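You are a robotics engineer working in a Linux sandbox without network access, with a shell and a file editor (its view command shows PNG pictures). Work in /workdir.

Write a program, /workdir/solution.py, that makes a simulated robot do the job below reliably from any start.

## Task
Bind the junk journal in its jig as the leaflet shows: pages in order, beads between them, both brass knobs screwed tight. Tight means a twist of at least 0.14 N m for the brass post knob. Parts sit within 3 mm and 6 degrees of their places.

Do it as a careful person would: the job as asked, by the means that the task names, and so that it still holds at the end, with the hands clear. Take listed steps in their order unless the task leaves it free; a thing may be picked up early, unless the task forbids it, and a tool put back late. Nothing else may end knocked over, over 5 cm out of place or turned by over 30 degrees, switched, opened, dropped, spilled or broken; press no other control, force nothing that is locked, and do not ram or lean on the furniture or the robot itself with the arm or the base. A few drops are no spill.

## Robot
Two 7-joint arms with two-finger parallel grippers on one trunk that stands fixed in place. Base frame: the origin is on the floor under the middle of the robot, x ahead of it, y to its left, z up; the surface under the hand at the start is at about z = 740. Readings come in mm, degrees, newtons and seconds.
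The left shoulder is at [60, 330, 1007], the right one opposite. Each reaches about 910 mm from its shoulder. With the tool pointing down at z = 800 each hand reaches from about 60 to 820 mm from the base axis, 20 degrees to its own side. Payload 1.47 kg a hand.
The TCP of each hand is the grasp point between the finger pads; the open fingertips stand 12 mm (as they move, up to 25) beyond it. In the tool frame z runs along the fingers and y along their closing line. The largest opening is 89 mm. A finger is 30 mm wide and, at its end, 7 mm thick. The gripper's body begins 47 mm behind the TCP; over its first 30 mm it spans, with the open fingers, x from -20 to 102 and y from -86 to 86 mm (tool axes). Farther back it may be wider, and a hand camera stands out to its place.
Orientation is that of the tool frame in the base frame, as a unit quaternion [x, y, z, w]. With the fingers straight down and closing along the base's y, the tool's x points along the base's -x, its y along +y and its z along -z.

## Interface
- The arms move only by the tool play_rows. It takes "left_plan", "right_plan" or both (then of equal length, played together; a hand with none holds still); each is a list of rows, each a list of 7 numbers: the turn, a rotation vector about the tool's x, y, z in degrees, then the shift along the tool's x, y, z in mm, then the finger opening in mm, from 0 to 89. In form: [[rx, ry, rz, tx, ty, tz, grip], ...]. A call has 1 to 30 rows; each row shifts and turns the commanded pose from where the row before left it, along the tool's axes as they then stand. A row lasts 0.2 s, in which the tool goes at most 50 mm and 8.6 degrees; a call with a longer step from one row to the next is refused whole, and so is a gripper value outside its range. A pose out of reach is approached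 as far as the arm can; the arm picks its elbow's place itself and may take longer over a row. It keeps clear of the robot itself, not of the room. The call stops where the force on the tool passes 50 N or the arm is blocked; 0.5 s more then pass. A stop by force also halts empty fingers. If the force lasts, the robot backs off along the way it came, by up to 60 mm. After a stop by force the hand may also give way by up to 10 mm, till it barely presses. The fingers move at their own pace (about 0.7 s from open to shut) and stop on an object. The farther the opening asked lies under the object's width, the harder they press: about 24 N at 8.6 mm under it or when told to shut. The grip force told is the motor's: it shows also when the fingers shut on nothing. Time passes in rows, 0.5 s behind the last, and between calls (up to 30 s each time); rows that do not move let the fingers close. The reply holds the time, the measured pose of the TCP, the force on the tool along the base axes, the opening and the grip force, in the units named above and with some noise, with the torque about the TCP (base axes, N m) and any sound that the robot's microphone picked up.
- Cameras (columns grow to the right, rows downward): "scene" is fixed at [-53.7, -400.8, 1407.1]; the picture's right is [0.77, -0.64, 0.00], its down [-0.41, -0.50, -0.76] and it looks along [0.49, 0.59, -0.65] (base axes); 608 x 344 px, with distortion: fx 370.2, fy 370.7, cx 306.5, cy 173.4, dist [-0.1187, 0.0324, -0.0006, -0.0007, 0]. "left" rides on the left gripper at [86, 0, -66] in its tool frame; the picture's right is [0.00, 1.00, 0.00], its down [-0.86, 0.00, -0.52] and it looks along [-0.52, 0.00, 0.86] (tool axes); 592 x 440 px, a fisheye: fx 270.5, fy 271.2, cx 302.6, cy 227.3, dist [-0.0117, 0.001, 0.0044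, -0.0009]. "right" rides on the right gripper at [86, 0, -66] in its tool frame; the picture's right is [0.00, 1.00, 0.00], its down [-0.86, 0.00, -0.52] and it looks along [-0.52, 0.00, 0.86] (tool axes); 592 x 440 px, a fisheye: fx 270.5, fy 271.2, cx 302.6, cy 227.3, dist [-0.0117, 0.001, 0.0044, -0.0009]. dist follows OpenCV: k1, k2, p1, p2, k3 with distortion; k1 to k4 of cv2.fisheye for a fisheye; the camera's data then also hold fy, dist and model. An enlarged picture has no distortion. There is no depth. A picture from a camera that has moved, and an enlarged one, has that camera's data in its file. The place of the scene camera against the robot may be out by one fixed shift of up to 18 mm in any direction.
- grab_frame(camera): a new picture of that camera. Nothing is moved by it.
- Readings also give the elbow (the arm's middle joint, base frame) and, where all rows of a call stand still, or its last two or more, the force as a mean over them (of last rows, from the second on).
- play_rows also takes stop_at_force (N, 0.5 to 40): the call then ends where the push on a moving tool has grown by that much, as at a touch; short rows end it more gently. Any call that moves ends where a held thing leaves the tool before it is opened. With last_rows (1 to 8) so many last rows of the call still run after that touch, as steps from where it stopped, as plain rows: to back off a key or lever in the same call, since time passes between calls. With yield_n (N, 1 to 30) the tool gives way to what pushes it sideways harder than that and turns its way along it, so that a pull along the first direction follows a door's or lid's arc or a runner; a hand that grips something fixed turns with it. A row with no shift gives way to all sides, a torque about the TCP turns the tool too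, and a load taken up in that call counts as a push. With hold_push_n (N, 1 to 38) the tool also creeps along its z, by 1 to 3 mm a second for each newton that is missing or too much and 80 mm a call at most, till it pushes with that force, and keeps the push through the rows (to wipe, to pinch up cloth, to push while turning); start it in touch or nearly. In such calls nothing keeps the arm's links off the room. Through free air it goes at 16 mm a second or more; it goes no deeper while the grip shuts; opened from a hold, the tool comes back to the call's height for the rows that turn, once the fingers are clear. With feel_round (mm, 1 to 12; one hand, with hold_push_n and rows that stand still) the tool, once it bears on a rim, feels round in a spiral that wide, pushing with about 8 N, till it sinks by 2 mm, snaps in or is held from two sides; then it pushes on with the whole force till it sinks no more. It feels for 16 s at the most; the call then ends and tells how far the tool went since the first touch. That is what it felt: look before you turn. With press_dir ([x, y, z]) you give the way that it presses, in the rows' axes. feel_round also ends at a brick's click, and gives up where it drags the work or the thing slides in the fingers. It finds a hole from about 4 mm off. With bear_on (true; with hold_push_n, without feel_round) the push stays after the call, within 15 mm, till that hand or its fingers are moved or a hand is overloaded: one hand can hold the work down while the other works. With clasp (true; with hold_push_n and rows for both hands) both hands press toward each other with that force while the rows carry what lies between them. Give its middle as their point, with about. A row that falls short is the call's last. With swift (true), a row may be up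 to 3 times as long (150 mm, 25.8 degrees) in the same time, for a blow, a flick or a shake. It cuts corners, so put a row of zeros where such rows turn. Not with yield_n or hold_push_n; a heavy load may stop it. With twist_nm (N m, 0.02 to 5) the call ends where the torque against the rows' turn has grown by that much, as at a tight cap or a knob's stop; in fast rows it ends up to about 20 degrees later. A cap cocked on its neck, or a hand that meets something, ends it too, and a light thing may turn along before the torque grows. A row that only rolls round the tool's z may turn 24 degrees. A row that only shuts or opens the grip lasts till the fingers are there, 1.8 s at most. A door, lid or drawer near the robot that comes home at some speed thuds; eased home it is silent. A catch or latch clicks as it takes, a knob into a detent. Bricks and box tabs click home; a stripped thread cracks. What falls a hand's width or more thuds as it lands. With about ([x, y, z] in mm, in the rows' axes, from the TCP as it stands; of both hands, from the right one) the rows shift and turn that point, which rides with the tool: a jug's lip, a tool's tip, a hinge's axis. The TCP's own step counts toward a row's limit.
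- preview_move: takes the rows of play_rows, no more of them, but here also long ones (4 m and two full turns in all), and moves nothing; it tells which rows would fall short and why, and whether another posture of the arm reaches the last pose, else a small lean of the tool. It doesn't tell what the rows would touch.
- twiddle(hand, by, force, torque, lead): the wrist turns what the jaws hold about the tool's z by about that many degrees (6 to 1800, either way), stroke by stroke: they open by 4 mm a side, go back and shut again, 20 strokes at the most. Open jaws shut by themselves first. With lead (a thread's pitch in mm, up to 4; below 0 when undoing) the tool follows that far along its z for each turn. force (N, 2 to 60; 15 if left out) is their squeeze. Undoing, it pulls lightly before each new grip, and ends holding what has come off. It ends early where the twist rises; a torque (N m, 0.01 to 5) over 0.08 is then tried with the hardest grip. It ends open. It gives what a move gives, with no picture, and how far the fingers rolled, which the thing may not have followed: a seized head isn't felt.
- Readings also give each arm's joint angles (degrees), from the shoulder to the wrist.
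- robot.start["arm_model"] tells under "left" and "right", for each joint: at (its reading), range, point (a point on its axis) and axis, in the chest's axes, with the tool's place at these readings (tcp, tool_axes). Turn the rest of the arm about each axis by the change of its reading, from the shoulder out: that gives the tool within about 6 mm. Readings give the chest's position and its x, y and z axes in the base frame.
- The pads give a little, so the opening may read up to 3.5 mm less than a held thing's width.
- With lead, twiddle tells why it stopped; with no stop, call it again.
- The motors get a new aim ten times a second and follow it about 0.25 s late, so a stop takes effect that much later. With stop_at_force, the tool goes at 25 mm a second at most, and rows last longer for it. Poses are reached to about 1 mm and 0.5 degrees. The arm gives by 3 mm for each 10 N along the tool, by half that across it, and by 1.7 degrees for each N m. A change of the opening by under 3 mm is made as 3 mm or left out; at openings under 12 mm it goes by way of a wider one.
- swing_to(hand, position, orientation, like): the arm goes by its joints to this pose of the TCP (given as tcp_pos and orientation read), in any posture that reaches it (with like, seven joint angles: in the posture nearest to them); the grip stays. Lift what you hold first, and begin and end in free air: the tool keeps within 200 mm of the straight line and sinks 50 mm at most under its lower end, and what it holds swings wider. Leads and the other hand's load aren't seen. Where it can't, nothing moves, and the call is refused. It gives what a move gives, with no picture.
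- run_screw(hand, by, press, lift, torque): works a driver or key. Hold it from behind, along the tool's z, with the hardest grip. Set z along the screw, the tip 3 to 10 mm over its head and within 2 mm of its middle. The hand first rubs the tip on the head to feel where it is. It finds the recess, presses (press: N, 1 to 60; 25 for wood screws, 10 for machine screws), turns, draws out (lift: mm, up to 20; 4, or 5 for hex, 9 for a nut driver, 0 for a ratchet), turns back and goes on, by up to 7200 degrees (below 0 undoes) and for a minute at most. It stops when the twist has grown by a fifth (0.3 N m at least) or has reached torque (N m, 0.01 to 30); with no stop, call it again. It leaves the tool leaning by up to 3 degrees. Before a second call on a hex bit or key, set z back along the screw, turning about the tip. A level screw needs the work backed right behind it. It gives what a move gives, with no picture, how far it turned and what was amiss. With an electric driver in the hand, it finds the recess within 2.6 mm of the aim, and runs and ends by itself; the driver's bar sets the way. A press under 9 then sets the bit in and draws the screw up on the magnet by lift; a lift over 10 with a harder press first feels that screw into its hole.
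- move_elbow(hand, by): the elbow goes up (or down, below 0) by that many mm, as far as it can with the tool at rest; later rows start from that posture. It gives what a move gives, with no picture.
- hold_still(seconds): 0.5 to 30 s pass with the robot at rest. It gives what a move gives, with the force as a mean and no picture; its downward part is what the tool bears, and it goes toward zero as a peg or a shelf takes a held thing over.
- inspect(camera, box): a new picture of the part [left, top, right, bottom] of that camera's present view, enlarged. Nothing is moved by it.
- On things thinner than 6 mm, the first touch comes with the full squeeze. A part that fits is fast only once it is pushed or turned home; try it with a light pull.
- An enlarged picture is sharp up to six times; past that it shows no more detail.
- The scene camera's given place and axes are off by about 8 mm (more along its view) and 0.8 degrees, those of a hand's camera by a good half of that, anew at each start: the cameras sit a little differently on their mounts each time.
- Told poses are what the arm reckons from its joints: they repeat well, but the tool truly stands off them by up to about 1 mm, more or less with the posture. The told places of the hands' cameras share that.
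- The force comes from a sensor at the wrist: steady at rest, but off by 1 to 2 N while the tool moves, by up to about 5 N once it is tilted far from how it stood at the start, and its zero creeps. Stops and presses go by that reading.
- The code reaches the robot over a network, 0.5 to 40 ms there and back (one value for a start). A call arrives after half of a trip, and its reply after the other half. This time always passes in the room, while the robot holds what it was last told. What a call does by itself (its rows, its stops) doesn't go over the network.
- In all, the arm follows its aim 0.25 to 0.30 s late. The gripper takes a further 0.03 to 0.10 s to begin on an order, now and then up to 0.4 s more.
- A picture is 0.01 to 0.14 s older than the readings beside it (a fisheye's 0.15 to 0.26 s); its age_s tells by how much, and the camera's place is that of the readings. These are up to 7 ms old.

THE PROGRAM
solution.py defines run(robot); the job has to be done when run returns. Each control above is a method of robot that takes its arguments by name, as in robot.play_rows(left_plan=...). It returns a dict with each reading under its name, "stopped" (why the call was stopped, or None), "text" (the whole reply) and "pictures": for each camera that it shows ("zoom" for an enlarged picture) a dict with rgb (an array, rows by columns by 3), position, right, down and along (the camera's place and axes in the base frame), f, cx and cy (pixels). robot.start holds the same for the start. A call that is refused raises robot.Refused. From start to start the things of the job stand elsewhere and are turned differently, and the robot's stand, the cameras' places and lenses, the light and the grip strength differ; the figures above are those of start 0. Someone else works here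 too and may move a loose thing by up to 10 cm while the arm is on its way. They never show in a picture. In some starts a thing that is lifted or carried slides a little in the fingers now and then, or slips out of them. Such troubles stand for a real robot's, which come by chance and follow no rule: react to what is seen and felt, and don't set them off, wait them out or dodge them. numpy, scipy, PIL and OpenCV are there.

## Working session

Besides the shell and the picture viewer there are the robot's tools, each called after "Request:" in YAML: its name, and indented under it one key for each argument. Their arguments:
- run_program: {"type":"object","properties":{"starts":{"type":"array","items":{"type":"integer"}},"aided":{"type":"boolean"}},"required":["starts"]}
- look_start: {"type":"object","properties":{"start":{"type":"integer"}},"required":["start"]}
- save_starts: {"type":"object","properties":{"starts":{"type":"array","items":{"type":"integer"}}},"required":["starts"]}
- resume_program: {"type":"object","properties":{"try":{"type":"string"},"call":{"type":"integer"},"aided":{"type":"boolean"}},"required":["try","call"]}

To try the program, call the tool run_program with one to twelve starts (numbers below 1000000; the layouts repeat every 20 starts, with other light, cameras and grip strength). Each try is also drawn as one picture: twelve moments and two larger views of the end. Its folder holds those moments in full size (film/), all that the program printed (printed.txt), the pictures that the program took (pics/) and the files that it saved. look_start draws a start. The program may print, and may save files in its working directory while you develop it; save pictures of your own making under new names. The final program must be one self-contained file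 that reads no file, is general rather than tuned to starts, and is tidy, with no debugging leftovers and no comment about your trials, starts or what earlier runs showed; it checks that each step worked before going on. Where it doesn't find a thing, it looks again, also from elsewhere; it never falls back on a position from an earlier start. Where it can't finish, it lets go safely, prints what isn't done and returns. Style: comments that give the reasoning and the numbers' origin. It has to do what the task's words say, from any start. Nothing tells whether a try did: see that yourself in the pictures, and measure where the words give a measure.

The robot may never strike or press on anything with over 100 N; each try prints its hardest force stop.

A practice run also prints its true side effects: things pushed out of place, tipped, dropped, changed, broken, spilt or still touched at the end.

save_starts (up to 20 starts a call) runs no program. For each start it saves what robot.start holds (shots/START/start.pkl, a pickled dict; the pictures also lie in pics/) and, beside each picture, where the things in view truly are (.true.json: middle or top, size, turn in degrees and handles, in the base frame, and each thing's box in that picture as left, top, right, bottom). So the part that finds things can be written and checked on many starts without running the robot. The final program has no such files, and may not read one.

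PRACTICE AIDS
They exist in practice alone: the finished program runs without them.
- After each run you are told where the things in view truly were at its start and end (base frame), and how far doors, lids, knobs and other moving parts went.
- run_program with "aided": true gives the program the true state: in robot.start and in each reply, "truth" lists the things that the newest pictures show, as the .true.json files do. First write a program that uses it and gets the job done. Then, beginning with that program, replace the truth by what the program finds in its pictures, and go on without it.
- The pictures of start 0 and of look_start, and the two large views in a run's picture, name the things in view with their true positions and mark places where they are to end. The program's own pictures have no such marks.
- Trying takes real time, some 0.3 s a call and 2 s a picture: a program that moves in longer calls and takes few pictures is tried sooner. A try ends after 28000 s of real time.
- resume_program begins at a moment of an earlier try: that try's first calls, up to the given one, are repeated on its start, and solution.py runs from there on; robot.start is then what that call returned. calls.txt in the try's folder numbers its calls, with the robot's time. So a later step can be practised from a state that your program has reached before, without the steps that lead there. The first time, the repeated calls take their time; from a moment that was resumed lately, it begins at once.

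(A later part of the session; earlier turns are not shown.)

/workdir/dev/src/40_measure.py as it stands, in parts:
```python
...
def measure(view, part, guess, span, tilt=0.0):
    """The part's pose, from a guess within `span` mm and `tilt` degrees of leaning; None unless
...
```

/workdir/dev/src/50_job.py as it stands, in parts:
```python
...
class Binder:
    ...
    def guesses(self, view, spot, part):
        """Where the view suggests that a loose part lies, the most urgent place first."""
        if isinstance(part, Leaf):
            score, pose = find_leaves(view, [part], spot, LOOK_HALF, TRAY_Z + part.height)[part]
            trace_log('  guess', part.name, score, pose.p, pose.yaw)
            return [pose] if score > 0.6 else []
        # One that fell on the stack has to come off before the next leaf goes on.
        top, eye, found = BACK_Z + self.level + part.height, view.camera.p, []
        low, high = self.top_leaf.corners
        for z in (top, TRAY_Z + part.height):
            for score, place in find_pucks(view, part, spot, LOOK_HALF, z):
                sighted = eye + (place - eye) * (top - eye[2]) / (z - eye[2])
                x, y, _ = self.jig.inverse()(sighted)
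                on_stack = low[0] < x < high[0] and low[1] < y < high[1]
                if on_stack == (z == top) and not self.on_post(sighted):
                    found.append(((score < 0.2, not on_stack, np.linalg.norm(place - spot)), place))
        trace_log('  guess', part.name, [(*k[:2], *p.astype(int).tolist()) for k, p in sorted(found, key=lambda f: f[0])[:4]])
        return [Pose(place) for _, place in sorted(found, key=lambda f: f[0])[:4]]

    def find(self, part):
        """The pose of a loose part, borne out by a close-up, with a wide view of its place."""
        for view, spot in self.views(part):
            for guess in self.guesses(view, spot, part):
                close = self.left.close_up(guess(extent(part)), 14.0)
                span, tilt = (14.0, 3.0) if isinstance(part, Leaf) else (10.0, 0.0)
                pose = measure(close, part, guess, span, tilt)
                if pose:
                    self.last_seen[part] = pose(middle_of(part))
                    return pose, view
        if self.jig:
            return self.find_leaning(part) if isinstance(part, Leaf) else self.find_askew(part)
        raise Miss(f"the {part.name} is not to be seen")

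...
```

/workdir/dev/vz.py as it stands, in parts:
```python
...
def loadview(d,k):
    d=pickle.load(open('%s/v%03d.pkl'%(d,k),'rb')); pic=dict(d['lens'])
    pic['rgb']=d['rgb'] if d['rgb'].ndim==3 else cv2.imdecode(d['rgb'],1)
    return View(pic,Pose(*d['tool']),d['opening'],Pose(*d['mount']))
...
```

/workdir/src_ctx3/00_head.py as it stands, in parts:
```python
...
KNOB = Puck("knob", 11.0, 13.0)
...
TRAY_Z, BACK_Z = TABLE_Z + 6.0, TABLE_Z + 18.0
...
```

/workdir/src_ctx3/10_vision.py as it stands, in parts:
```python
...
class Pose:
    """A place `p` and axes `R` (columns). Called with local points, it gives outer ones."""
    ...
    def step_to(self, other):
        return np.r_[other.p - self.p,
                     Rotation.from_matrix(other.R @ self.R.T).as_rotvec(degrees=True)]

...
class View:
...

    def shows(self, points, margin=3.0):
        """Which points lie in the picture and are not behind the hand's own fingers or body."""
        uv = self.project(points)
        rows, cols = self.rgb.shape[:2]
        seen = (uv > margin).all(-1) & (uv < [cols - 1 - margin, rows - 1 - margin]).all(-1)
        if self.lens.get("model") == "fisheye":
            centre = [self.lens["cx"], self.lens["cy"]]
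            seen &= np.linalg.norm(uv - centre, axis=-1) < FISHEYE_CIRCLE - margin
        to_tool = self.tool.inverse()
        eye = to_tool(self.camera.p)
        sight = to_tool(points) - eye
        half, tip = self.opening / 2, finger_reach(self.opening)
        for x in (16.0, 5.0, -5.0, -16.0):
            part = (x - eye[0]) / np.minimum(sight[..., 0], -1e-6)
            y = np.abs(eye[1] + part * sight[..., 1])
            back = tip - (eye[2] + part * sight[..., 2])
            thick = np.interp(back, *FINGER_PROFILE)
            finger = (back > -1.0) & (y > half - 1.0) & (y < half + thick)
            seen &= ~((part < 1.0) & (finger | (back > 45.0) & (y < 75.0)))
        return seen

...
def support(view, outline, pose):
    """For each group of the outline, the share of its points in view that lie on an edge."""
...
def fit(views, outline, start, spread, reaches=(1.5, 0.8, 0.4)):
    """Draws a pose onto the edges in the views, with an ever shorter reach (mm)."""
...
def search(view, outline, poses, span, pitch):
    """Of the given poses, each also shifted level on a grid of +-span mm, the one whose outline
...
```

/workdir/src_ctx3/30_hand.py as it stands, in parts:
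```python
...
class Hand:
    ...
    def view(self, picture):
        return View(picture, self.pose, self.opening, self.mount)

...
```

```bash
cd /workdir/dev; cat src/20_find.py
```

```text
# --------------------------------------------------------------------------------------
# Finding things in wide pictures, by matching painted likenesses on a plan of the table
# --------------------------------------------------------------------------------------

def plan(view, centre, half, z, pitch):
    """The picture laid flat on the level z: (image, where it is valid, its points). Columns
    run along the base's x and rows along its y."""
    x, y = (c + np.arange(-h, h + 1e-6, pitch) for c, h in zip(centre, half))
    points = np.stack(np.meshgrid(x, y, [z]), -1)[:, :, 0]
    return view.sample(view.rgb, view.project(points)), view.shows(points), points


def hues(rgb):
    """Brightness and two colour ratios as logarithms, so that a colour cast or a shadow only
    adds a constant. Brightness varies most with the light and so counts least."""
    r, g, b = np.moveaxis(np.log(np.asarray(rgb, np.float32) + 8.0), -1, 0)
    return np.stack([0.17 * (r + g + b), r - g, b - g], -1)


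def leaf_likeness(leaf, pitch):
    """A leaf with a strip of tray round it, in hues; its middle is the leaf's middle."""
    (x0, y0), (x1, y1) = leaf.corners
    margin = JIG_MARGIN if leaf is BACK else 7.0
    nx, ny = (2 * int((size / 2 + margin) / pitch) + 1 for size in (x1 - x0, y1 - y0))
    x, y = np.meshgrid(*((np.arange(4 * n) - (4 * n - 1) / 2) * pitch / 4 for n in (nx, ny)))
    y = y + (y0 + y1) / 2
    image = np.full(x.shape + (3,), TRAY_BROWN, np.float32)
    image[(abs(x) < x1) & (y > y0) & (y < y1)] = leaf.colour
    if leaf.motif:
        image[(abs(x) < SCRAP_HALF[0]) & (abs(y - SCRAP_Y) < SCRAP_HALF[1])] = SCRAP_WHITE
    for cx, cy, rx, ry, colour in leaf.motif:
        image[np.hypot((x - cx) / rx, (y - cy) / ry) < 1] = colour
    image[np.hypot(x, y - BUTTON_Y) < leaf.radius + 1] = leaf.button_colour
    return hues(cv2.resize(image, (nx, ny), interpolation=cv2.INTER_AREA))


def find_leaves(view, leaves, centre, half, z):
    """The best match of each leaf, lying any way round on the level z: {leaf: (score, pose)}."""
    pitch = 3.0
    image, valid, points = plan(view, centre, half, z, pitch / 2)
    image = hues(cv2.GaussianBlur(image, (0, 0), 0.8))
    image[~valid] = hues(TRAY_BROWN)
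    likeness = {leaf: leaf_likeness(leaf, pitch) for leaf in leaves}
    best = {leaf: (-1.0, None) for leaf in leaves}
    for angle in np.arange(-90.0, 90.0, 6.0):
        R = spin(angle)[:2, :2]
        reach = np.abs(R.T) @ half
        nx, ny = (2 * reach / pitch).astype(int) + 1
        corner = np.array(centre[:2]) - R @ reach
        to_plan = np.c_[2 * R, (corner - points[0, 0, :2]) / (pitch / 2)]
        turned = cv2.warpAffine(image, to_plan, (nx, ny), borderValue=hues(TRAY_BROWN).tolist(),
                                flags=cv2.INTER_LINEAR | cv2.WARP_INVERSE_MAP)
        # A little fixed grain keeps blank areas from matching everything perfectly.
        turned += np.random.default_rng(0).normal(0, 0.01, turned.shape).astype(np.float32)
        for leaf, template in likeness.items():
            rows, cols = template.shape[:2]
            u, v = np.meshgrid(np.arange(nx - cols + 1), np.arange(ny - rows + 1))
            middles = corner + pitch * np.stack([u + cols // 2, v + rows // 2], -1) @ R.T
            for flip in (0, 180):
                score = cv2.matchTemplate(turned, template[::-1, ::-1] if flip else template,
                                          cv2.TM_CCOEFF_NORMED)
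                at = np.unravel_index(score.argmax(), score.shape)
                if score[at] > best[leaf][0]:
                    middle = Pose([*middles[at], z], spin(angle + flip))
                    best[leaf] = float(score[at]), middle @ Pose(-middle_of(leaf))
    return best


def match_leaning(view, leaf, near):
    """The best match of a leaf that may lean any way, within about 100 mm and 30 degrees of turn
    of the pose `near`: (score, pose). The best few of many scattered poses are refined."""
    pitch, middle = 7.0, near @ Pose(middle_of(leaf))
    likeness = leaf_likeness(leaf, pitch)[1:-1, 1:-1]
    rows, cols = likeness.shape[:2]
    v, u = np.mgrid[:rows, :cols].reshape(2, -1)
    points = pitch * np.stack([u - cols // 2, v - rows // 2, 0 * u], -1)
    image = hues(cv2.GaussianBlur(view.rgb, (0, 0), 0.4 * pitch * view.scale(middle.p)))

    def pattern(samples):
        return unit((samples - samples.mean(1, keepdims=True)).reshape(len(samples), -1))

    def misfits(steps):
        turned = points @ (turn(steps[:, 3:]) @ middle.R).transpose(0, 2, 1)
        seen = view.sample(image, view.project(middle.p + steps[:, None, :3] + turned))
        return pattern(seen) - pattern(likeness.reshape(1, -1, 3))

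    def refined(step):
        return least_squares(lambda x: misfits(x[None])[0], step, max_nfev=30,
                             jac=lambda x: (misfits(x + np.eye(6)) - misfits(x - np.eye(6))).T / 2)

    steps = np.random.default_rng(0).normal(0.0, (45, 60, 20, 35, 20, 15), (20000, 6))
    best = min(map(refined, steps[np.linalg.norm(misfits(steps), axis=1).argsort()[:16]]),
               key=lambda result: result.cost)
    return 1.0 - best.cost, middle.moved(best.x) @ Pose(-middle_of(leaf))


def middle_of(part):
    """The middle of a part's top face, in its own frame."""
    return np.append(np.mean(part.corners, axis=0), 0.0) if isinstance(part, Leaf) else np.zeros(3)


def peaks(score, points, least, apart):
    """The places of a score map's maxima over `least`, best first."""
    top = (score >= cv2.dilate(score, np.ones((apart, apart), np.uint8))) & (score > least)
    return sorted(zip(score[top].tolist(), points[top]), key=lambda peak: -peak[0])


def find_pucks(view, puck, centre, half, z):
    """Likely beads or knobs with their tops on the level z: [(score, place)], best first."""
    image, valid, points = plan(view, centre, half, z, 1.0)
    if not valid.any():
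        return []
    image = hues(cv2.GaussianBlur(image, (0, 0), 0.7))
    r = np.hypot(*np.mgrid[-16:17, -16:17])

    def mean(layer, inner, outer):
        zone = ((r >= inner) & (r < outer)).astype(np.float32)
        return cv2.filter2D(layer, -1, zone / zone.sum())

    def band(layer, inner, outer):
        middle = mean(layer, inner, outer)
        return middle, np.sqrt(np.maximum(mean(layer * layer, inner, outer) - middle ** 2, 0))

    light, red, blue = np.moveaxis(image, -1, 0)
    if puck is BEAD:
        # An even, pale ring of bare wood with a dark bore, lighter than what is round it.
        face, uneven = band(light, 4.5, 8.0)
        score = np.minimum(face - mean(light, 0.0, 2.5), 2.5 * (face - mean(light, 10.5, 14.0)))
        wooden = (mean(blue, 4.5, 8.0) < 0.1) & (mean(red, 4.5, 8.0) > -0.1)
        score = np.where(wooden, score - uneven, 0.0)
    else:
        # Brass, dull or shining, has far less blue than the wood, and about as much red.
        face, uneven = band(-blue, 0.0, 9.0)
        wood = np.maximum(mean(-blue, 13.0, 16.0), np.percentile(-blue[valid], 35))
        redness = np.abs(mean(red, 0.0, 9.0) - np.median(red[valid]))
        score = face - wood - 0.5 * uneven - np.maximum(redness - 0.15, 0.0)
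    score = score * cv2.erode(valid.astype(np.uint8), np.ones((15, 15), np.uint8))
    return peaks(score.astype(np.float32), points, 0.08, 17)


def find_lumps(view, centre, half, z):
    """Likely beads however they lie: pale wood with an edge on all sides, 5 to 13 mm from its
    middle. Returns [(score, place)], best first."""
    image, valid, points = plan(view, centre, half, z, 1.0)
    if not valid.any():
        return []
    image = hues(cv2.GaussianBlur(image, (0, 0), 1.0))
    dx, dy = (cv2.Sobel(image, cv2.CV_32F, *d, scale=1 / 8) for d in ((1, 0), (0, 1)))
    y, x = np.mgrid[-13:14, -13:14]
    edges = []
    for c, s, _ in ring([0, 0, 0], 1.0, 12)[0].tolist():
        steep = np.linalg.norm(dx * c + dy * s, axis=2) - np.linalg.norm(dx * s - dy * c, axis=2)
        sector = (abs(x * c + y * s - 9.0) < 4.0) & (abs(x * s - y * c) < 2.0)
        edges.append(cv2.dilate(steep, sector.astype(np.uint8)))
    # From 0 for steps as faint as the wood's grain to 1 for twenty times that.
    score = np.log(np.clip(edges, 0.002, 0.04) / 0.002).mean(0) / math.log(20.0)
    tint = cv2.blur(image, (9, 9)) - np.median(image[valid], axis=0)
    wooden = (tint[..., 0] > -0.08) & (np.linalg.norm(tint[..., 1:], axis=2) < 0.22)
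    wooden &= cv2.erode(valid.astype(np.uint8), np.ones((25, 25), np.uint8)) > 0
    return peaks(cv2.GaussianBlur(score * wooden, (0, 0), 2.0).astype(np.float32), points, 0.55, 19)


def clutter(view, centre, half, z):
    """Where the colour steps, on a plan of the level z with 2 mm a pixel: (map, its points).
    Wood grain and soft shadows stay under the threshold; what does not show counts as taken."""
    image, valid, points = plan(view, centre, half, z, 2.0)
    image = hues(cv2.GaussianBlur(image, (0, 0), 0.8))
    step = cv2.morphologyEx(image, cv2.MORPH_GRADIENT, np.ones((3, 3), np.uint8))
    return (np.linalg.norm(step, axis=2) > 0.1) | ~valid, points


def off_ground(view, puck, pose):
    """As `clutter`, round a bead or knob, but all that lies beyond a step counts as taken: the
    tray is a wall to one that lies on the table."""
    taken, points = clutter(view, pose.p, (44.0, 44.0), pose.p[2] - puck.height / 2)
    _, patches = cv2.connectedComponents((~taken).astype(np.uint8), connectivity=4)
    near = np.linalg.norm((points - pose.p)[..., :2], axis=-1) < puck.radius + 11.0
    return patches != np.bincount(patches[near & ~taken], minlength=1).argmax(), points
```

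```bash
cd /workdir/dev; cat > t_knob2.py <<'E'
from t_knob import *
rows=[]
for d,k,g,step,sh in cases:
    v=loadview(d,k); guess=Pose(g)
    start=search(v,knob_outline,[guess],10.0,max(.5,10/12))
    out=[]
    for zs in (10.0,0.0):
        pose=fit([v],knob_outline,start,(10,10,zs,0,0,0),(2.0,1.2,0.7,0.4,0.4))
        out+= [guess.step_to(pose)[:3], support(v,knob_outline,pose)]
    print(d[-11:],k,g.round(),*out, round(np.linalg.norm(v.camera.p-g)))
E
python3 t_knob2.py
```

```text
/046_start8 467 [ 454. -218.  759.] [-1.51 -0.62  8.66] [0.75 0.74] [ 0.58 -0.75  0.  ] [0.86 0.94] 250
/046_start8 494 [ 454. -220.  759.] [-0.03  1.37  6.29] [0.72 0.86] [1.74 1.31 0.  ] [0.91 1.  ] 255
/046_start8 573 [ 502. -202.  759.] [1.28 0.94 4.25] [0.88 0.97] [3.36 1.21 0.  ] [0.72 1.  ] 274
/047_start0 437 [ 462. -120.  759.] [0.52 0.44 5.13] [0.78 0.94] [2.38 0.57 0.  ] [0.95 1.  ] 261
/047_start0 520 [ 406. -120.  759.] [-0.35  0.32  0.25] [0.98 0.88] [-0.33  0.32  0.  ] [0.98 0.88] 242
047_start10 507 [ 454. -168.  759.] [-0.3  -0.75  8.36] [0.7  0.74] [ 1.11 -0.62  0.  ] [0.91 0.91] 243
047_start10 531 [ 454. -170.  759.] [-0.88  1.43  6.59] [0.72 0.78] [0.89 1.38 0.  ] [0.73 0.94] 249
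047_start10 608 [ 512. -170.  759.] [1.53 0.46 3.61] [0.72 0.97] [3.44 0.5  0.  ] [0.48 0.97] 272
047_start11 449 [ 454. -220.  759.] [0.33 0.76 6.11] [0.78 0.76] [2.35 0.76 0.  ] [0.39 0.26] 238
047_start11 531 [ 508. -220.  759.] [5.67 1.39 3.44] [0.81 0.97] [7.57 1.42 0.  ] [0.62 0.97] 266
047_start11 551 [ 478. -192.  759.] [0.07 0.13 6.08] [0.77 0.77] [1.84 0.25 0.  ] [0.73 0.89] 247
047_start12 476 [ 458. -124.  759.] [ 0.43 -0.5   3.94] [0.77 0.92] [ 2.  -0.5  0. ] [0.78 1.  ] 254
047_start12 562 [ 394. -116.  759.] [ 0.38 -0.21 10.05] [0.7 0.6] [ 0.97 -0.37  0.  ] [0.91 1.  ] 231
047_start12 564 [606. 126. 759.] [-5.13 -3.82 -3.65] [0.2  0.24] [-8.47 -7.63  0.  ] [0.23 0.27] 407
047_start12 568 [ 396. -118.  759.] [-0.87  1.09  0.1 ] [0.97 0.89] [-0.88  1.12  0.  ] [0.97 0.89] 238
047_start13 472 [ 404. -170.  759.] [-0.64  0.65  7.28] [0.77 0.74] [0.63 0.72 0.  ] [0.86 0.91] 242
047_start13 563 [ 460. -170.  759.] [ 2.6  -0.35  3.3 ] [0.81 0.89] [ 4.44 -0.28  0.  ] [0.62 1.  ] 273
047_start15 448 [ 512. -122.  759.] [0.7  0.44 4.87] [0.72 0.94] [2.58 0.41 0.  ] [0.5  0.97] 263
047_start15 529 [ 440. -118.  759.] [ 0.07  0.99 11.64] [0.7 0. ] [-0.1   0.58  0.  ] [0.98 0.  ] 241
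047_start15 531 [466. 128. 759.] [-0.76 10.64 -9.7 ] [0.34 0.29] [-2.37  0.64  0.  ] [0.39 0.24] 347
047_start15 533 [420. 128. 759.] [-1.07 -2.26  4.32] [0.45 0.22] [-1.    2.19  0.  ] [0.42 0.3 ] 347
047_start15 535 [642. 128. 759.] [ 3.85  0.44 -5.82] [0.36 0.26] [-0.34 -5.78  0.  ] [0.3  0.29] 401
047_start15 539 [ 440. -118.  759.] [-0.78 -0.83  7.6 ] [0.73 0.68] [-0.35  0.5   0.  ] [0.88 0.91] 249
047_start16 483 [ 538. -170.  759.] [0.07 0.3  5.59] [0.81 0.89] [ 1.84 -0.08  0.  ] [0.61 0.92] 260
047_start16 564 [ 598. -184.  759.] [2.75 0.59 3.05] [0.8 1. ] [4.54 0.26 0.  ] [0.61 0.97] 290
047_start16 581 [ 546. -132.  759.] [-1.3   0.26  6.24] [0.78 0.89] [0.45 0.26 0.  ] [0.69 0.97] 256
047_start17 456 [462. -70. 759.] [0.33 0.09 5.25] [0.69 0.89] [2.31 0.21 0.  ] [0.61 0.95] 253
047_start17 538 [404. -68. 759.] [ 0.44 -0.81  0.21] [0.98 1.  ] [ 0.45 -0.81  0.  ] [0.98 1.  ] 232
047_start18 530 [ 462. -236.  759.] [ 0.63 -0.22  4.86] [0.77 0.95] [ 2.51 -0.33  0.  ] [0.92 1.  ] 256
047_start18 617 [ 404. -220.  759.] [-0.87  0.24 11.67] [0.72 0.6 ] [ 0.67 -0.41  0.  ] [0.98 0.94] 236
/047_start6 451 [ 512. -218.  759.] [ 2.07 -0.6   3.94] [0.83 0.86] [ 3.86 -0.74  0.  ] [0.67 0.92] 264
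/047_start6 477 [ 518. -216.  759.] [-4.92 -1.34  4.61] [0.72 0.94] [-3.18 -1.83  0.  ] [0.59 1.  ] 262
/047_start6 503 [ 512. -218.  759.] [ 1.01 -0.27  4.31] [0.75 0.92] [ 2.63 -0.73  0.  ] [0.62 0.97] 258
/047_start6 520 [ 504. -172.  759.] [ 0.08 -0.04  5.16] [0.75 0.83] [ 1.47 -0.11  0.  ] [0.7 1. ] 249
/047_start6 598 [ 454. -218.  759.] [ 1.41 -0.79 -0.18] [0.95 0.94] [ 1.39 -0.75  0.  ] [0.95 0.94] 243
/047_start9 503 [ 542. -264.  759.] [ 2.5  -0.47  2.94] [0.83 0.97] [ 4.14 -1.17  0.  ] [0.64 0.97] 288
/047_start9 520 [ 486. -188.  759.] [-0.81 -0.23  6.28] [0.78 0.83] [ 0.85 -0.25  0.  ] [0.67 1.  ] 253
/047_start9 605 [ 502. -268.  759.] [ 1.23 -0.58  4.99] [0.67 0.86] [ 3.02 -2.01  0.  ] [0.67 0.97] 270
/047_start9 622 [ 458. -212.  759.] [-0.58  1.16  6.05] [0.78 0.86] [1.02 1.09 0.  ] [0.64 1.  ] 252
053_start20 481 [ 404. -120.  759.] [0.23 0.58 7.36] [0.73 0.71] [1.36 0.43 0.  ] [0.94 0.94] 241
053_start20 563 [ 462. -120.  759.] [ 2.31 -0.08  3.98] [0.83 1.  ] [ 4.34 -0.15  0.  ] [0.56 0.92] 271
053_start21 457 [ 562. -118.  759.] [ 1.06 -0.85  5.13] [0.83 0.92] [ 2.94 -0.94  0.  ] [0.78 1.  ] 251
053_start21 538 [ 504. -120.  759.] [ 0.95 -0.09  0.71] [0.94 0.96] [ 0.99 -0.09  0.  ] [0.95 0.96] 233
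053_start22 516 [ 404. -120.  759.] [-0.08  0.42  7.3 ] [0.72 0.76] [1.14 0.53 0.  ] [1.   0.91] 236
053_start22 547 [ 406. -118.  759.] [-0.15  1.04  5.57] [0.81 0.86] [1.47 0.45 0.  ] [0.78 1.  ] 246
053_start22 635 [ 460. -120.  759.] [ 2.07 -0.3   3.33] [0.73 0.95] [ 3.84 -0.33  0.  ] [0.53 0.97] 264
053_start23 443 [ 454. -170.  759.] [0.24 0.41 7.66] [0.72 0.76] [1.42 0.52 0.  ] [0.97 0.91] 246
053_start23 468 [ 454. -170.  759.] [-0.41  0.85  6.39] [0.7 0.8] [1.39 1.1  0.  ] [0.83 0.83] 250
053_start23 547 [ 512. -170.  759.] [ 1.52 -0.45  2.75] [0.88 0.86] [ 2.94 -0.37  0.  ] [0.73 0.95] 275
053_start24 511 [ 502. -268.  759.] [1.16 0.11 4.26] [0.86 0.89] [ 2.87 -0.94  0.  ] [0.83 1.  ] 266
053_start24 529 [ 456. -212.  759.] [-0.54  0.75  7.04] [0.77 0.86] [1.29 0.66 0.  ] [0.92 1.  ] 248
053_start24 559 [ 374. -212.  759.] [ 0.83 -0.21 11.16] [0.7 0. ] [0.78 0.72 0.  ] [0.38 0.  ] 236
053_start24 561 [ 548. -266.  759.] [13.79 -3.51 -8.9 ] [0.28 0.85] [ 7.64 -1.02  0.  ] [0.32 0.62] 295
053_start24 565 [ 556. -266.  759.] [ 8.52 -3.26  0.55] [0.86 1.  ] [ 8.99 -3.33  0.  ] [0.86 1.  ] 311
053_start24 600 [ 560. -266.  759.] [ 4.57 -2.5   0.8 ] [0.78 1.  ] [ 5.02 -2.77  0.  ] [0.73 1.  ] 288
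053_start24 618 [ 492. -180.  759.] [-1.24 -0.66  6.48] [0.78 0.86] [ 0.44 -0.77  0.  ] [0.89 1.  ] 249
053_start24 699 [ 376. -212.  759.] [0.38 1.19 7.35] [0.61 0.91] [-0.57  0.46  0.  ] [0.75 1.  ] 243
053_start25 511 [ 512. -268.  759.] [ 1.64 -1.64  0.4 ] [0.77 1.  ] [ 1.83 -1.71  0.  ] [0.73 1.  ] 276
053_start25 530 [ 468. -202.  759.] [-1.28  1.2   5.95] [0.77 0.86] [0.35 1.16 0.  ] [0.91 1.  ] 247
053_start25 610 [ 472. -266.  759.] [ 2.5  -0.95 -0.27] [0.94 1.  ] [ 2.41 -0.88  0.  ] [0.94 1.  ] 256
053_start25 628 [ 438. -222.  759.] [-0.14  0.8   5.79] [0.8  0.83] [1.42 0.8  0.  ] [0.89 1.  ] 246
053_start26 503 [ 454. -218.  759.] [0.09 0.5  7.06] [0.81 0.81] [1.67 0.16 0.  ] [0.94 1.  ] 256
053_start26 585 [ 512. -218.  759.] [ 1.22 -0.41  3.8 ] [0.86 0.92] [ 3.22 -0.42  0.  ] [0.67 0.95] 283
053_start26 604 [ 484. -188.  759.] [-0.15  0.59  6.17] [0.77 0.83] [1.62 0.58 0.  ] [0.97 1.  ] 259
053_start27 501 [ 554. -120.  759.] [-0.62  0.39  6.58] [0.75 0.83] [0.8  0.26 0.  ] [0.72 0.94] 255
053_start27 526 [ 552. -120.  759.] [0.61 0.11 6.33] [0.77 0.89] [2.3  0.09 0.  ] [0.75 0.89] 258
053_start27 614 [ 612. -120.  759.] [-0.01 -0.13  4.13] [0.8  0.92] [ 2.08 -0.1   0.  ] [0.59 0.92] 282
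053_start27 632 [582. -92. 759.] [-1.05  0.32  5.69] [0.78 0.89] [0.44 0.3  0.  ] [0.72 1.  ] 258
053_start28 478 [ 452. -220.  759.] [ 0.37 -0.64  7.19] [0.7 0.8] [ 2.11 -0.68  0.  ] [0.83 0.97] 252
053_start28 557 [ 504. -202.  759.] [-0.14  0.04  5.32] [0.73 0.86] [2.37 0.39 0.  ] [0.45 0.97] 275
053_start29 555 [ 544. -264.  759.] [ 1.97 -0.2   3.72] [0.81 0.95] [ 4.14 -1.    0.  ] [0.64 1.  ] 290
053_start29 576 [ 478. -194.  759.] [-0.34  0.94  6.66] [0.77 0.91] [1.49 1.03 0.  ] [1. 1.] 256
053_start29 659 [ 504. -268.  759.] [-0.55  0.32  4.61] [0.86 0.97] [ 1.19 -0.85  0.  ] [0.77 1.  ] 272
053_start29 677 [ 458. -212.  759.] [-0.9   0.84  6.29] [0.78 0.91] [0.81 0.96 0.  ] [0.97 1.  ] 255
053_start34 508 [ 464. -128.  759.] [-0.01  0.33  5.98] [0.8  0.86] [1.92 0.43 0.  ] [0.91 1.  ] 247
053_start34 587 [ 422. -120.  759.] [1.37 0.94 0.59] [0.88 1.  ] [1.44 0.96 0.  ] [0.88 1.  ] 232
053_start39 448 [ 462. -120.  759.] [0.76 0.49 4.98] [0.77 0.86] [2.53 0.7  0.  ] [0.75 1.  ] 259
053_start39 528 [ 404. -120.  759.] [0.54 1.09 9.62] [0.72 0.65] [1.18 0.62 0.  ] [0.94 0.9 ] 239
053_start39 559 [ 404. -120.  759.] [-0.76  0.73  5.85] [0.75 0.86] [0.6  0.85 0.  ] [0.91 1.  ] 249
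```

```bash
cd /workdir/dev; cp -r src /workdir/src_ctx4; python3 - <<'E'
import re
def sub(f,a,b):
    s=open(f).read(); assert s.count(a)==1,(f,a,s.count(a)); open(f,'w').write(s.replace(a,b))
sub('src/10_vision.py','''    def shows(self, points, margin=3.0):''','''    def on_level(self, point, z):
        """Where the sight of a point crosses the level z."""
        eye = self.camera.p
        return eye + (point - eye) * (z - eye[2]) / (point[2] - eye[2])

    def shows(self, points, margin=3.0):''')
sub('src/50_job.py','''        top, eye, found = BACK_Z + self.level + part.height, view.camera.p, []''','''        top, found = BACK_Z + self.level + part.height, []''')
sub('src/50_job.py','''                sighted = eye + (place - eye) * (top - eye[2]) / (z - eye[2])''','''                sighted = view.on_level(place, top)''')
sub('src/50_job.py','''                pose = measure(close, part, guess, span, tilt)
                if pose:
                    self.last_seen''','''                pose = measure(close, part, guess, span, tilt)
                if pose and part is KNOB:
                    # From afar its two rims blur into one, which tells no distance.
                    pose = Pose(close.on_level(pose.p, guess.p[2]))
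                if pose:
                    self.last_seen''')
E
grep -n "twist" /workdir/runs/053_start*/log.txt | cut -c15-140 | head -60; ls /workdir/runs/05[4-6]*; cat /workdir/runs/05[4-6]*/exp.txt | cut -c1-220
```

```text
053_start20/log.txt:275:#658 twist 0.20 0.00 True 136.93 -0.09 23.10
053_start20/log.txt:279:#669 twist 0.20 0.00 True 113.83 -0.06 22.20
053_start20/log.txt:283:#680 twist 0.20 0.00 True 149.04 -0.04 21.90
053_start20/log.txt:287:#691 twist 0.20 0.00 True 154.82 -0.09 22.80
053_start21/log.txt:276:#624 twist 0.20 -0.02 True 123.44 -0.12 27.10
053_start21/log.txt:280:#635 twist 0.20 -0.01 True 118.66 -0.09 26.40
053_start21/log.txt:284:#646 twist 0.20 -0.01 True 157.74 -0.05 23.30
053_start21/log.txt:288:#657 twist 0.20 0.00 True 158.68 -0.10 28.00
053_start22/log.txt:309:#733 twist 0.20 -0.02 False 98.51 0.06 17.20
053_start22/log.txt:312:#741 twist 0.17 -0.02 True 129.43 -0.06 21.40
053_start22/log.txt:316:#754 twist 0.20 -0.01 False 99.98 0.12 21.90
053_start22/log.txt:319:#762 twist 0.17 -0.02 False 99.82 0.08 22.40
053_start22/log.txt:320:#763 MISS tightening the knobs the knob did not come up to its twist
053_start22/log.txt:326:#782 twist 0.20 -0.02 False 98.60 0.02 20.90
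053_start22/log.txt:329:#789 twist 0.17 -0.02 True 126.61 -0.08 22.00
053_start22/log.txt:333:#800 twist 0.20 -0.03 False 99.66 0.10 21.90
053_start22/log.txt:336:#807 twist 0.17 -0.02 True 153.99 -0.07 22.50
053_start22/log.txt:340:#818 twist 0.20 -0.02 False 98.76 0.02 21.80
053_start22/log.txt:343:#825 twist 0.17 -0.02 True 133.69 -0.07 21.50
053_start22/log.txt:347:#836 twist 0.20 -0.01 False 99.49 0.13 18.50
053_start22/log.txt:350:#843 twist 0.17 -0.01 True 156.10 -0.07 22.10
053_start23/log.txt:285:#641 twist 0.20 0.02 False 92.68 0.15 21.30
053_start23/log.txt:288:#648 twist 0.17 0.02 True 140.38 -0.04 21.20
053_start23/log.txt:292:#659 twist 0.20 0.01 False 94.78 0.17 22.90
053_start23/log.txt:295:#666 twist 0.17 0.02 True 151.76 -0.02 21.70
053_start23/log.txt:299:#677 twist 0.20 0.02 False 92.51 0.15 21.40
053_start23/log.txt:302:#684 twist 0.17 0.01 True 137.55 -0.02 23.70
053_start23/log.txt:306:#695 twist 0.20 0.03 False 94.94 0.16 23.00
053_start23/log.txt:309:#702 twist 0.17 0.02 True 149.04 -0.03 22.00
053_start24/log.txt:332:#786 twist 0.20 0.00 False 82.78 0.12 19.60
053_start24/log.txt:335:#793 twist 0.17 0.00 False 83.03 0.13 19.90
053_start24/log.txt:336:#794 MISS tightening the knobs the knob did not come up to its twist
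053_start24/log.txt:342:#813 twist 0.20 0.00 False 83.03 0.13 19.80
053_start24/log.txt:345:#820 twist 0.17 0.01 False 82.94 0.13 19.60
053_start24/log.txt:346:#821 MISS tightening the knobs the knob did not come up to its twist
053_start24/log.txt:352:#840 twist 0.20 0.00 False 83.03 0.13 19.50
053_start24/log.txt:355:#847 twist 0.17 0.00 True 127.28 -0.03 19.80
053_start24/log.txt:359:#858 twist 0.20 0.00 False 85.22 0.06 19.60
053_start24/log.txt:362:#865 twist 0.17 0.01 False 85.38 0.06 19.80
053_start24/log.txt:363:#866 MISS tightening the knobs the knob did not come up to its twist
053_start24/log.txt:369:#887 twist 0.20 0.01 False 83.35 0.14 19.90
053_start24/log.txt:372:#894 twist 0.17 0.00 True 126.61 -0.02 19.80
053_start24/log.txt:376:#905 twist 0.20 0.01 False 85.38 0.05 19.80
053_start24/log.txt:379:#912 twist 0.17 0.01 False 85.38 0.05 19.80
053_start24/log.txt:380:#913 MISS tightening the knobs the knob did not come up to its twist
053_start24/log.txt:386:#933 twist 0.20 0.00 False 83.19 0.11 19.10
053_start24/log.txt:389:#940 twist 0.17 0.00 True 127.38 0.07 19.40
053_start24/log.txt:393:#951 twist 0.20 0.00 False 85.54 0.04 20.30
053_start24/log.txt:396:#958 twist 0.17 0.00 True 104.70 -0.02 19.00
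053_start24/log.txt:400:#969 twist 0.20 0.01 False 83.03 0.11 19.30
053_start24/log.txt:403:#976 twist 0.17 0.00 False 83.11 0.12 20.00
053_start24/log.txt:404:#977 MISS tightening the knobs the knob did not come up to its twist
053_start24/log.txt:410:#994 twist 0.20 0.01 False 83.35 0.09 16.30
053_start24/log.txt:413:#1001 twist 0.17 0.01 False 83.11 0.13 19.30
053_start24/log.txt:414:#1002 MISS tightening the knobs the knob did not come up to its twist
053_start25/log.txt:305:#725 twist 0.20 -0.01 True 97.54 -0.10 28.10
053_start25/log.txt:309:#736 twist 0.20 -0.01 True 103.81 -0.12 22.60
053_start25/log.txt:313:#747 twist 0.20 -0.01 True 125.59 -0.09 23.20
053_start25/log.txt:317:#758 twist 0.20 -0.02 True 141.72 -0.13 27.70
053_start26/log.txt:293:#696 twist 0.20 0.00 True 121.43 -0.07 27.80
/workdir/runs/054_start24:
calls.txt
film
film.png
log.txt
pics
poses.txt
printed.txt
solution.py
v001.pkl
v002.pkl
v005.pkl
v009.pkl
v019.pkl
v025.pkl
v031.pkl
v037.pkl
v043.pkl
v049.pkl
v051.pkl
v054.pkl
v058.pkl
v068.pkl
v074.pkl
v080.pkl
v086.pkl
v092.pkl
v098.pkl
v100.pkl
v103.pkl
v107.pkl
v112.pkl
v115.pkl
v119.pkl
v124.pkl

/workdir/runs/055_start24:
calls.txt
exp.txt
film
film.png
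log.txt
pics
poses.txt
printed.txt
solution.py
v001.pkl
v004.pkl
v009.pkl
v012.pkl
v015.pkl
v018.pkl
v021.pkl
v024.pkl
v027.pkl
v030.pkl
v033.pkl
v036.pkl
v039.pkl
v042.pkl
v044.pkl
v047.pkl
v051.pkl
v053.pkl
v055.pkl
v057.pkl
v059.pkl
v061.pkl
v063.pkl
v065.pkl
v067.pkl
v069.pkl
v071.pkl
v073.pkl
v075.pkl
v077.pkl
v079.pkl
v081.pkl
v083.pkl
v085.pkl
v087.pkl
v089.pkl
v091.pkl
v093.pkl
v095.pkl
v097.pkl
v099.pkl
v101.pkl
v103.pkl
v105.pkl
v107.pkl
v109.pkl
v111.pkl
v113.pkl
v115.pkl
v117.pkl
v119.pkl
v121.pkl
v123.pkl
v125.pkl
v127.pkl
v129.pkl
v131.pkl
v133.pkl
v135.pkl
v137.pkl
v139.pkl
v141.pkl
v143.pkl
v146.pkl

/workdir/runs/056_start24:
calls.txt
exp.txt
film
film.png
log.txt
pics
poses.txt
printed.txt
solution.py
v001.pkl
v004.pkl
v009.pkl
v012.pkl
v017.pkl
v020.pkl
v025.pkl
v028.pkl
v033.pkl
v036.pkl
v041.pkl
v044.pkl
v049.pkl
v052.pkl
v057.pkl
v060.pkl
v065.pkl
v068.pkl
v073.pkl
v076.pkl
v081.pkl
start [-40.0][-90.0, -91.0]
undo -2 -0.16 20 
undo -5 -0.12 20 [-40.0][-90.0, -91.0]
undo -8 -0.13 20 
undo -11 -0.13 20 [-40.0][-90.0, -91.0]
undo -14 -0.13 19 
undo -17 -0.14 20 [-40.0][-90.0, -91.0]
undo -20 -0.12 20 
undo -23 -0.10 20 [-40.0][-90.0, -91.0]
undo -26 -0.09 20 
undo -29 -0.05 20 [-40.0][-90.0, -91.0]
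undo -32 -0.05 20 
undo -35 -0.05 20 [-40.0][-90.0, -91.0]
undo -38 -0.06 20 
undo -41 -0.06 20 [-40.0][-90.0, -91.0]
undo -44 -0.05 19 
undo -47 -0.09 20 [-39.0][-90.0, -91.0]
undo -50 -0.10 19 
undo -53 -0.12 20 [-39.0][-90.0, -91.0]
undo -56 -0.14 20 
undo -59 -0.15 19 [-36.0][-90.0, -91.0]
undo -62 -0.12 20 
undo -65 -0.12 20 [-30.0][-90.0, -91.0]
undo -68 -0.10 20 
undo -71 -0.05 20 [-24.0][-90.0, -91.0]
[-24.0][-90.0, -91.0]
do 2 0.05 16 [-24.0][-90.0, -91.0]
do 4 0.04 17 [-24.0][-90.0, -91.0]
do 7 0.01 16 [-24.0][-90.0, -91.0]
do 9 0.04 17 [-24.0][-90.0, -91.0]
do 12 -0.02 19 [-24.0][-90.0, -91.0]
do 14 0.10 20 [-25.0][-90.0, -91.0]
do 17 0.09 20 [-27.0][-90.0, -91.0]
do 19 0.12 20 [-29.0][-91.0, -91.0]
do 21 0.11 20 [-32.0][-91.0, -91.0]
do 24 0.13 19 [-34.0][-91.0, -91.0]
do 27 0.14 20 [-36.0][-91.0, -91.0]
do 29 0.14 19 [-37.0][-91.0, -91.0]
do 32 0.13 19 [-38.0][-91.0, -91.0]
do 34 0.13 19 [-38.0][-91.0, -91.0]
do 37 0.14 20 [-38.0][-91.0, -91.0]
do 39 0.12 20 [-38.0][-91.0, -91.0]
do 41 0.14 20 [-38.0][-91.0, -91.0]
do 44 0.14 20 [-38.0][-91.0, -91.0]
do 47 0.15 20 [-39.0][-91.0, -92.0]
do 49 0.11 20 [-39.0][-91.0, -92.0]
do 52 0.11 20 [-39.0][-91.0, -92.0]
do 54 0.07 20 [-39.0][-91.0, -92.0]
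do 57 0.08 20 [-39.0][-91.0, -92.0]
do 59 0.05 20 [-39.0][-91.0, -92.0]
do 62 0.05 20 [-39.0][-91.0, -92.0]
do 64 0.06 20 [-39.0][-91.0, -92.0]
do 67 0.07 20 [-39.0][-91.0, -92.0]
do 69 0.05 20 [-39.0][-91.0, -92.0]
do 72 0.07 20 [-39.0][-91.0, -92.0]
do 74 0.08 19 [-39.0][-91.0, -92.0]
do 77 0.08 19 [-39.0][-91.0, -92.0]
do 79 0.10 20 [-39.0][-91.0, -92.0]
do 82 0.14 20 [-39.0][-91.0, -92.0]
do 84 0.15 20 [-39.0][-91.0, -92.0]
do 87 0.15 20 [-39.0][-91.0, -92.0]
do 89 0.14 19 [-39.0][-91.0, -92.0]
do 92 0.13 20 [-39.0][-91.0, -92.0]
do 94 0.10 20 [-39.0][-91.0, -92.0]
do 97 0.11 20 [-39.0][-91.0, -92.0]
do 99 0.08 20 [-40.0][-91.0, -92.0]
do 102 0.08 20 [-40.0][-91.0, -92.0]
do 104 0.08 20 [-40.0][-91.0, -92.0]
do 107 0.07 20 [-40.0][-91.0, -92.0]
do 109 0.03 20 [-40.0][-91.0, -92.0]
do 112 0.03 20 [-40.0][-91.0, -92.0]
do 114 0.04 19 [-40.0][-91.0, -92.0]
[-40.0][-91.0, -92.0]
start [-40.0][-90.0, -91.0]
speed 3.0 0.15 t0 0.0 turned 34 -0.11 stopped in row 13 (left hand): the torque grew by the amount asked; the commanded pose is  [-41.0][-91.0, -91.0]
speed 3.0 0.17 t0 0.01 turned 89 0.14 None [-42.0][-91.0, -92.0]
speed 8.0 0.15 t0 -0.01 turned 85 -0.06 stopped in row 12 (left hand): the torque grew by the amount asked; the commanded pose is  [-42.0][-91.0, -92.0]
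speed 8.0 0.17 t0 0.02 turned 93 0.12 None [-42.0][-91.0, -92.0]
speed 16.0 0.15 t0 0.0 turned 2 -0.05 stopped in row 3 (left hand): the torque grew by the amount asked; the commanded pose is n [-42.0][-91.0, -92.0]
speed 16.0 0.17 t0 -0.01 turned 38 -0.05 stopped in row 6 (left hand): the torque grew by the amount asked; the commanded pose is n [-41.0][-90.0, -91.0]
speed 16.0 0.19 t0 0.01 turned 117 0.03 None [-42.0][-91.0, -92.0]
speed 24.0 0.15 t0 0.0 turned 51 -0.08 stopped in row 6 (left hand): the torque grew by the amount asked; the commanded pose is n [-27.0][-90.0, -91.0]
speed 24.0 0.17 t0 0.02 turned 92 -0.03 stopped in row 7 (left hand): the torque grew by the amount asked; the commanded pose is n [-44.0][-91.0, -92.0]
speed 24.0 0.19 t0 0.0 turned 149 0.07 None [-45.0][-91.0, -92.0]
```

```bash
cd /workdir/runs; for d in 053_*; do echo $d $(grep -E "grip (knob|bead)" $d/log.txt | awk '{print $NF}' | tr '\n' ' '); done; grep -E "before" 053_start2[2-6]/log.txt | awk '{print $NF}' | tr '\n' ' '; sed -n '/^def trace_log/,$p' /workdir/dev/debug_tail.py | head -0; tail -30 053_start25/printed.txt
```

```text
053_start20 20.60 19.60 23.20 22.60 23.10 21.90 21.00 19.10 23.60 22.20 22.00 25.00
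053_start21 20.30 19.60 20.60 19.10 20.90 22.10 20.60 19.10 21.50 19.60 23.50 27.30
053_start22 14.40 15.90 16.90 18.00 16.20 18.30 17.50 16.50 15.60 16.40 14.90 17.70 17.90 21.20
053_start23 22.80 20.40 20.20 19.30 20.50 21.80 20.20 18.80 19.80 18.70 21.40 21.90
053_start24 15.20 14.50 14.90 13.90 14.60 14.00 14.70 14.30 16.20 15.20 14.40 13.40 19.50 17.40 19.80 19.30 17.30
053_start25 20.90 19.30 21.50 20.10 21.40 20.40 21.60 19.50 19.70 24.10 19.90 27.30 23.50 27.60 27.80
053_start26 20.20 19.40 23.40 21.30 21.40 19.30 21.30 19.70 21.20 22.10 23.20 27.30 26.80
053_start27 15.70 15.00 17.00 16.60 15.20 14.60 17.60 14.20 16.70 15.40 17.70 17.40 17.50
053_start28 22.60 19.50 20.80 19.30 21.60 19.70 20.70 22.60 23.00 20.10 22.60 23.50
053_start29 21.80 19.50 24.50 19.70 21.30 20.10 19.50 21.20 19.70 21.00 22.20 19.90 27.90 23.80 28.10 23.80
053_start34 23.00 23.40 23.30 23.00 23.90 22.30 20.90 19.70 20.60 19.30 22.80 23.90
053_start39 21.90 19.30 20.50 19.30 23.40 24.10 22.60 20.90 20.70 22.00 27.50 27.60
-0.05 -0.02 0.00 -0.03 -0.02 -0.02 -0.03 -0.03 -0.02 0.00 0.00 -0.01 0.03 0.03 0.02 0.02 0.01 0.04 0.02 0.03 -0.02 -0.01 0.01 -0.01 0.00 0.02 0.01 0.01 0.00 0.01 0.01 0.00 0.00 0.00 0.01 0.01 0.01 -0.01 -0.01 -0.02 -0.02 0.01 0.02 -0.01 0.02 0.00 -0.02 0.00 bead 1 under the brown page: the bead is no longer where it was
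The journal is bound and both knobs are tight.
```

```bash
cd /workdir/runs; grep -E "twist" 053_start2[6-9]/log.txt 053_start3*/log.txt | cut -c10-120
```

```text
26/log.txt:#696 twist 0.20 0.00 True 121.43 -0.07 27.80
26/log.txt:#707 twist 0.20 0.01 True 125.23 -0.10 28.10
26/log.txt:#718 twist 0.20 0.01 True 126.77 -0.08 27.90
26/log.txt:#729 twist 0.20 0.01 True 122.77 -0.08 27.60
27/log.txt:#718 twist 0.20 0.01 False 101.28 0.05 17.80
27/log.txt:#725 twist 0.17 0.01 True 121.85 -0.04 20.30
27/log.txt:#736 twist 0.20 0.00 False 102.18 0.13 20.60
27/log.txt:#743 twist 0.17 0.01 False 102.18 0.15 20.90
27/log.txt:#744 MISS tightening the knobs the knob did not come up to its twist
27/log.txt:#762 twist 0.20 0.00 False 101.28 0.11 21.00
27/log.txt:#769 twist 0.17 0.02 False 101.45 0.11 20.50
27/log.txt:#770 MISS tightening the knobs the knob did not come up to its twist
27/log.txt:#787 twist 0.20 0.01 False 101.45 0.06 20.20
27/log.txt:#794 twist 0.17 0.01 True 116.82 -0.04 20.20
27/log.txt:#805 twist 0.20 0.00 False 101.93 0.12 21.40
27/log.txt:#812 twist 0.17 0.00 True 156.82 -0.04 20.70
27/log.txt:#823 twist 0.20 0.00 False 101.45 0.08 20.60
27/log.txt:#830 twist 0.17 0.00 True 115.89 -0.04 20.00
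27/log.txt:#841 twist 0.20 0.01 False 101.86 0.14 20.50
27/log.txt:#848 twist 0.17 0.01 True 155.99 -0.04 21.40
28/log.txt:#651 twist 0.20 0.01 True 135.59 -0.04 22.60
28/log.txt:#662 twist 0.20 0.01 True 134.10 -0.08 27.60
28/log.txt:#673 twist 0.20 0.01 False 86.51 0.21 27.70
28/log.txt:#680 twist 0.17 0.01 True 129.59 -0.11 26.00
28/log.txt:#691 twist 0.20 0.01 False 88.87 0.09 28.00
28/log.txt:#698 twist 0.17 0.01 True 127.90 -0.13 27.20
29/log.txt:#765 twist 0.20 0.00 False 83.03 0.16 28.00
29/log.txt:#772 twist 0.17 -0.01 True 141.97 -0.03 27.90
29/log.txt:#783 twist 0.20 0.00 True 111.92 -0.12 27.90
29/log.txt:#794 twist 0.20 -0.01 False 82.87 0.18 28.50
29/log.txt:#801 twist 0.17 0.00 True 139.76 -0.15 27.90
29/log.txt:#826 twist 0.20 -0.01 False 82.71 0.24 27.90
29/log.txt:#833 twist 0.17 0.00 True 135.48 -0.07 27.80
29/log.txt:#844 twist 0.20 0.00 False 84.41 0.17 28.40
29/log.txt:#851 twist 0.17 0.00 True 135.33 -0.12 27.60
29/log.txt:#862 twist 0.20 0.00 False 82.46 0.20 28.40
29/log.txt:#869 twist 0.17 0.00 True 133.99 0.04 27.20
29/log.txt:#880 twist 0.20 0.00 True 131.99 -0.07 27.60
34/log.txt:#681 twist 0.20 0.01 False 98.60 0.13 23.30
34/log.txt:#688 twist 0.17 0.01 True 156.57 -0.07 25.10
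34/log.txt:#699 twist 0.20 0.00 False 100.14 0.07 24.20
34/log.txt:#706 twist 0.17 0.00 True 125.59 -0.08 26.50
34/log.txt:#717 twist 0.20 0.00 False 98.44 0.18 23.60
34/log.txt:#724 twist 0.17 0.01 True 153.76 -0.05 23.00
34/log.txt:#735 twist 0.20 0.00 False 100.14 0.08 22.90
34/log.txt:#742 twist 0.17 0.01 True 158.91 -0.07 28.10
39/log.txt:#653 twist 0.20 0.01 True 138.06 0.04 27.80
39/log.txt:#665 twist 0.20 0.01 True 131.69 -0.05 23.20
39/log.txt:#676 twist 0.20 0.02 True 125.74 -0.08 27.60
39/log.txt:#687 twist 0.20 0.02 False 99.66 0.13 28.10
39/log.txt:#694 twist 0.17 0.02 True 115.89 -0.08 26.80
```

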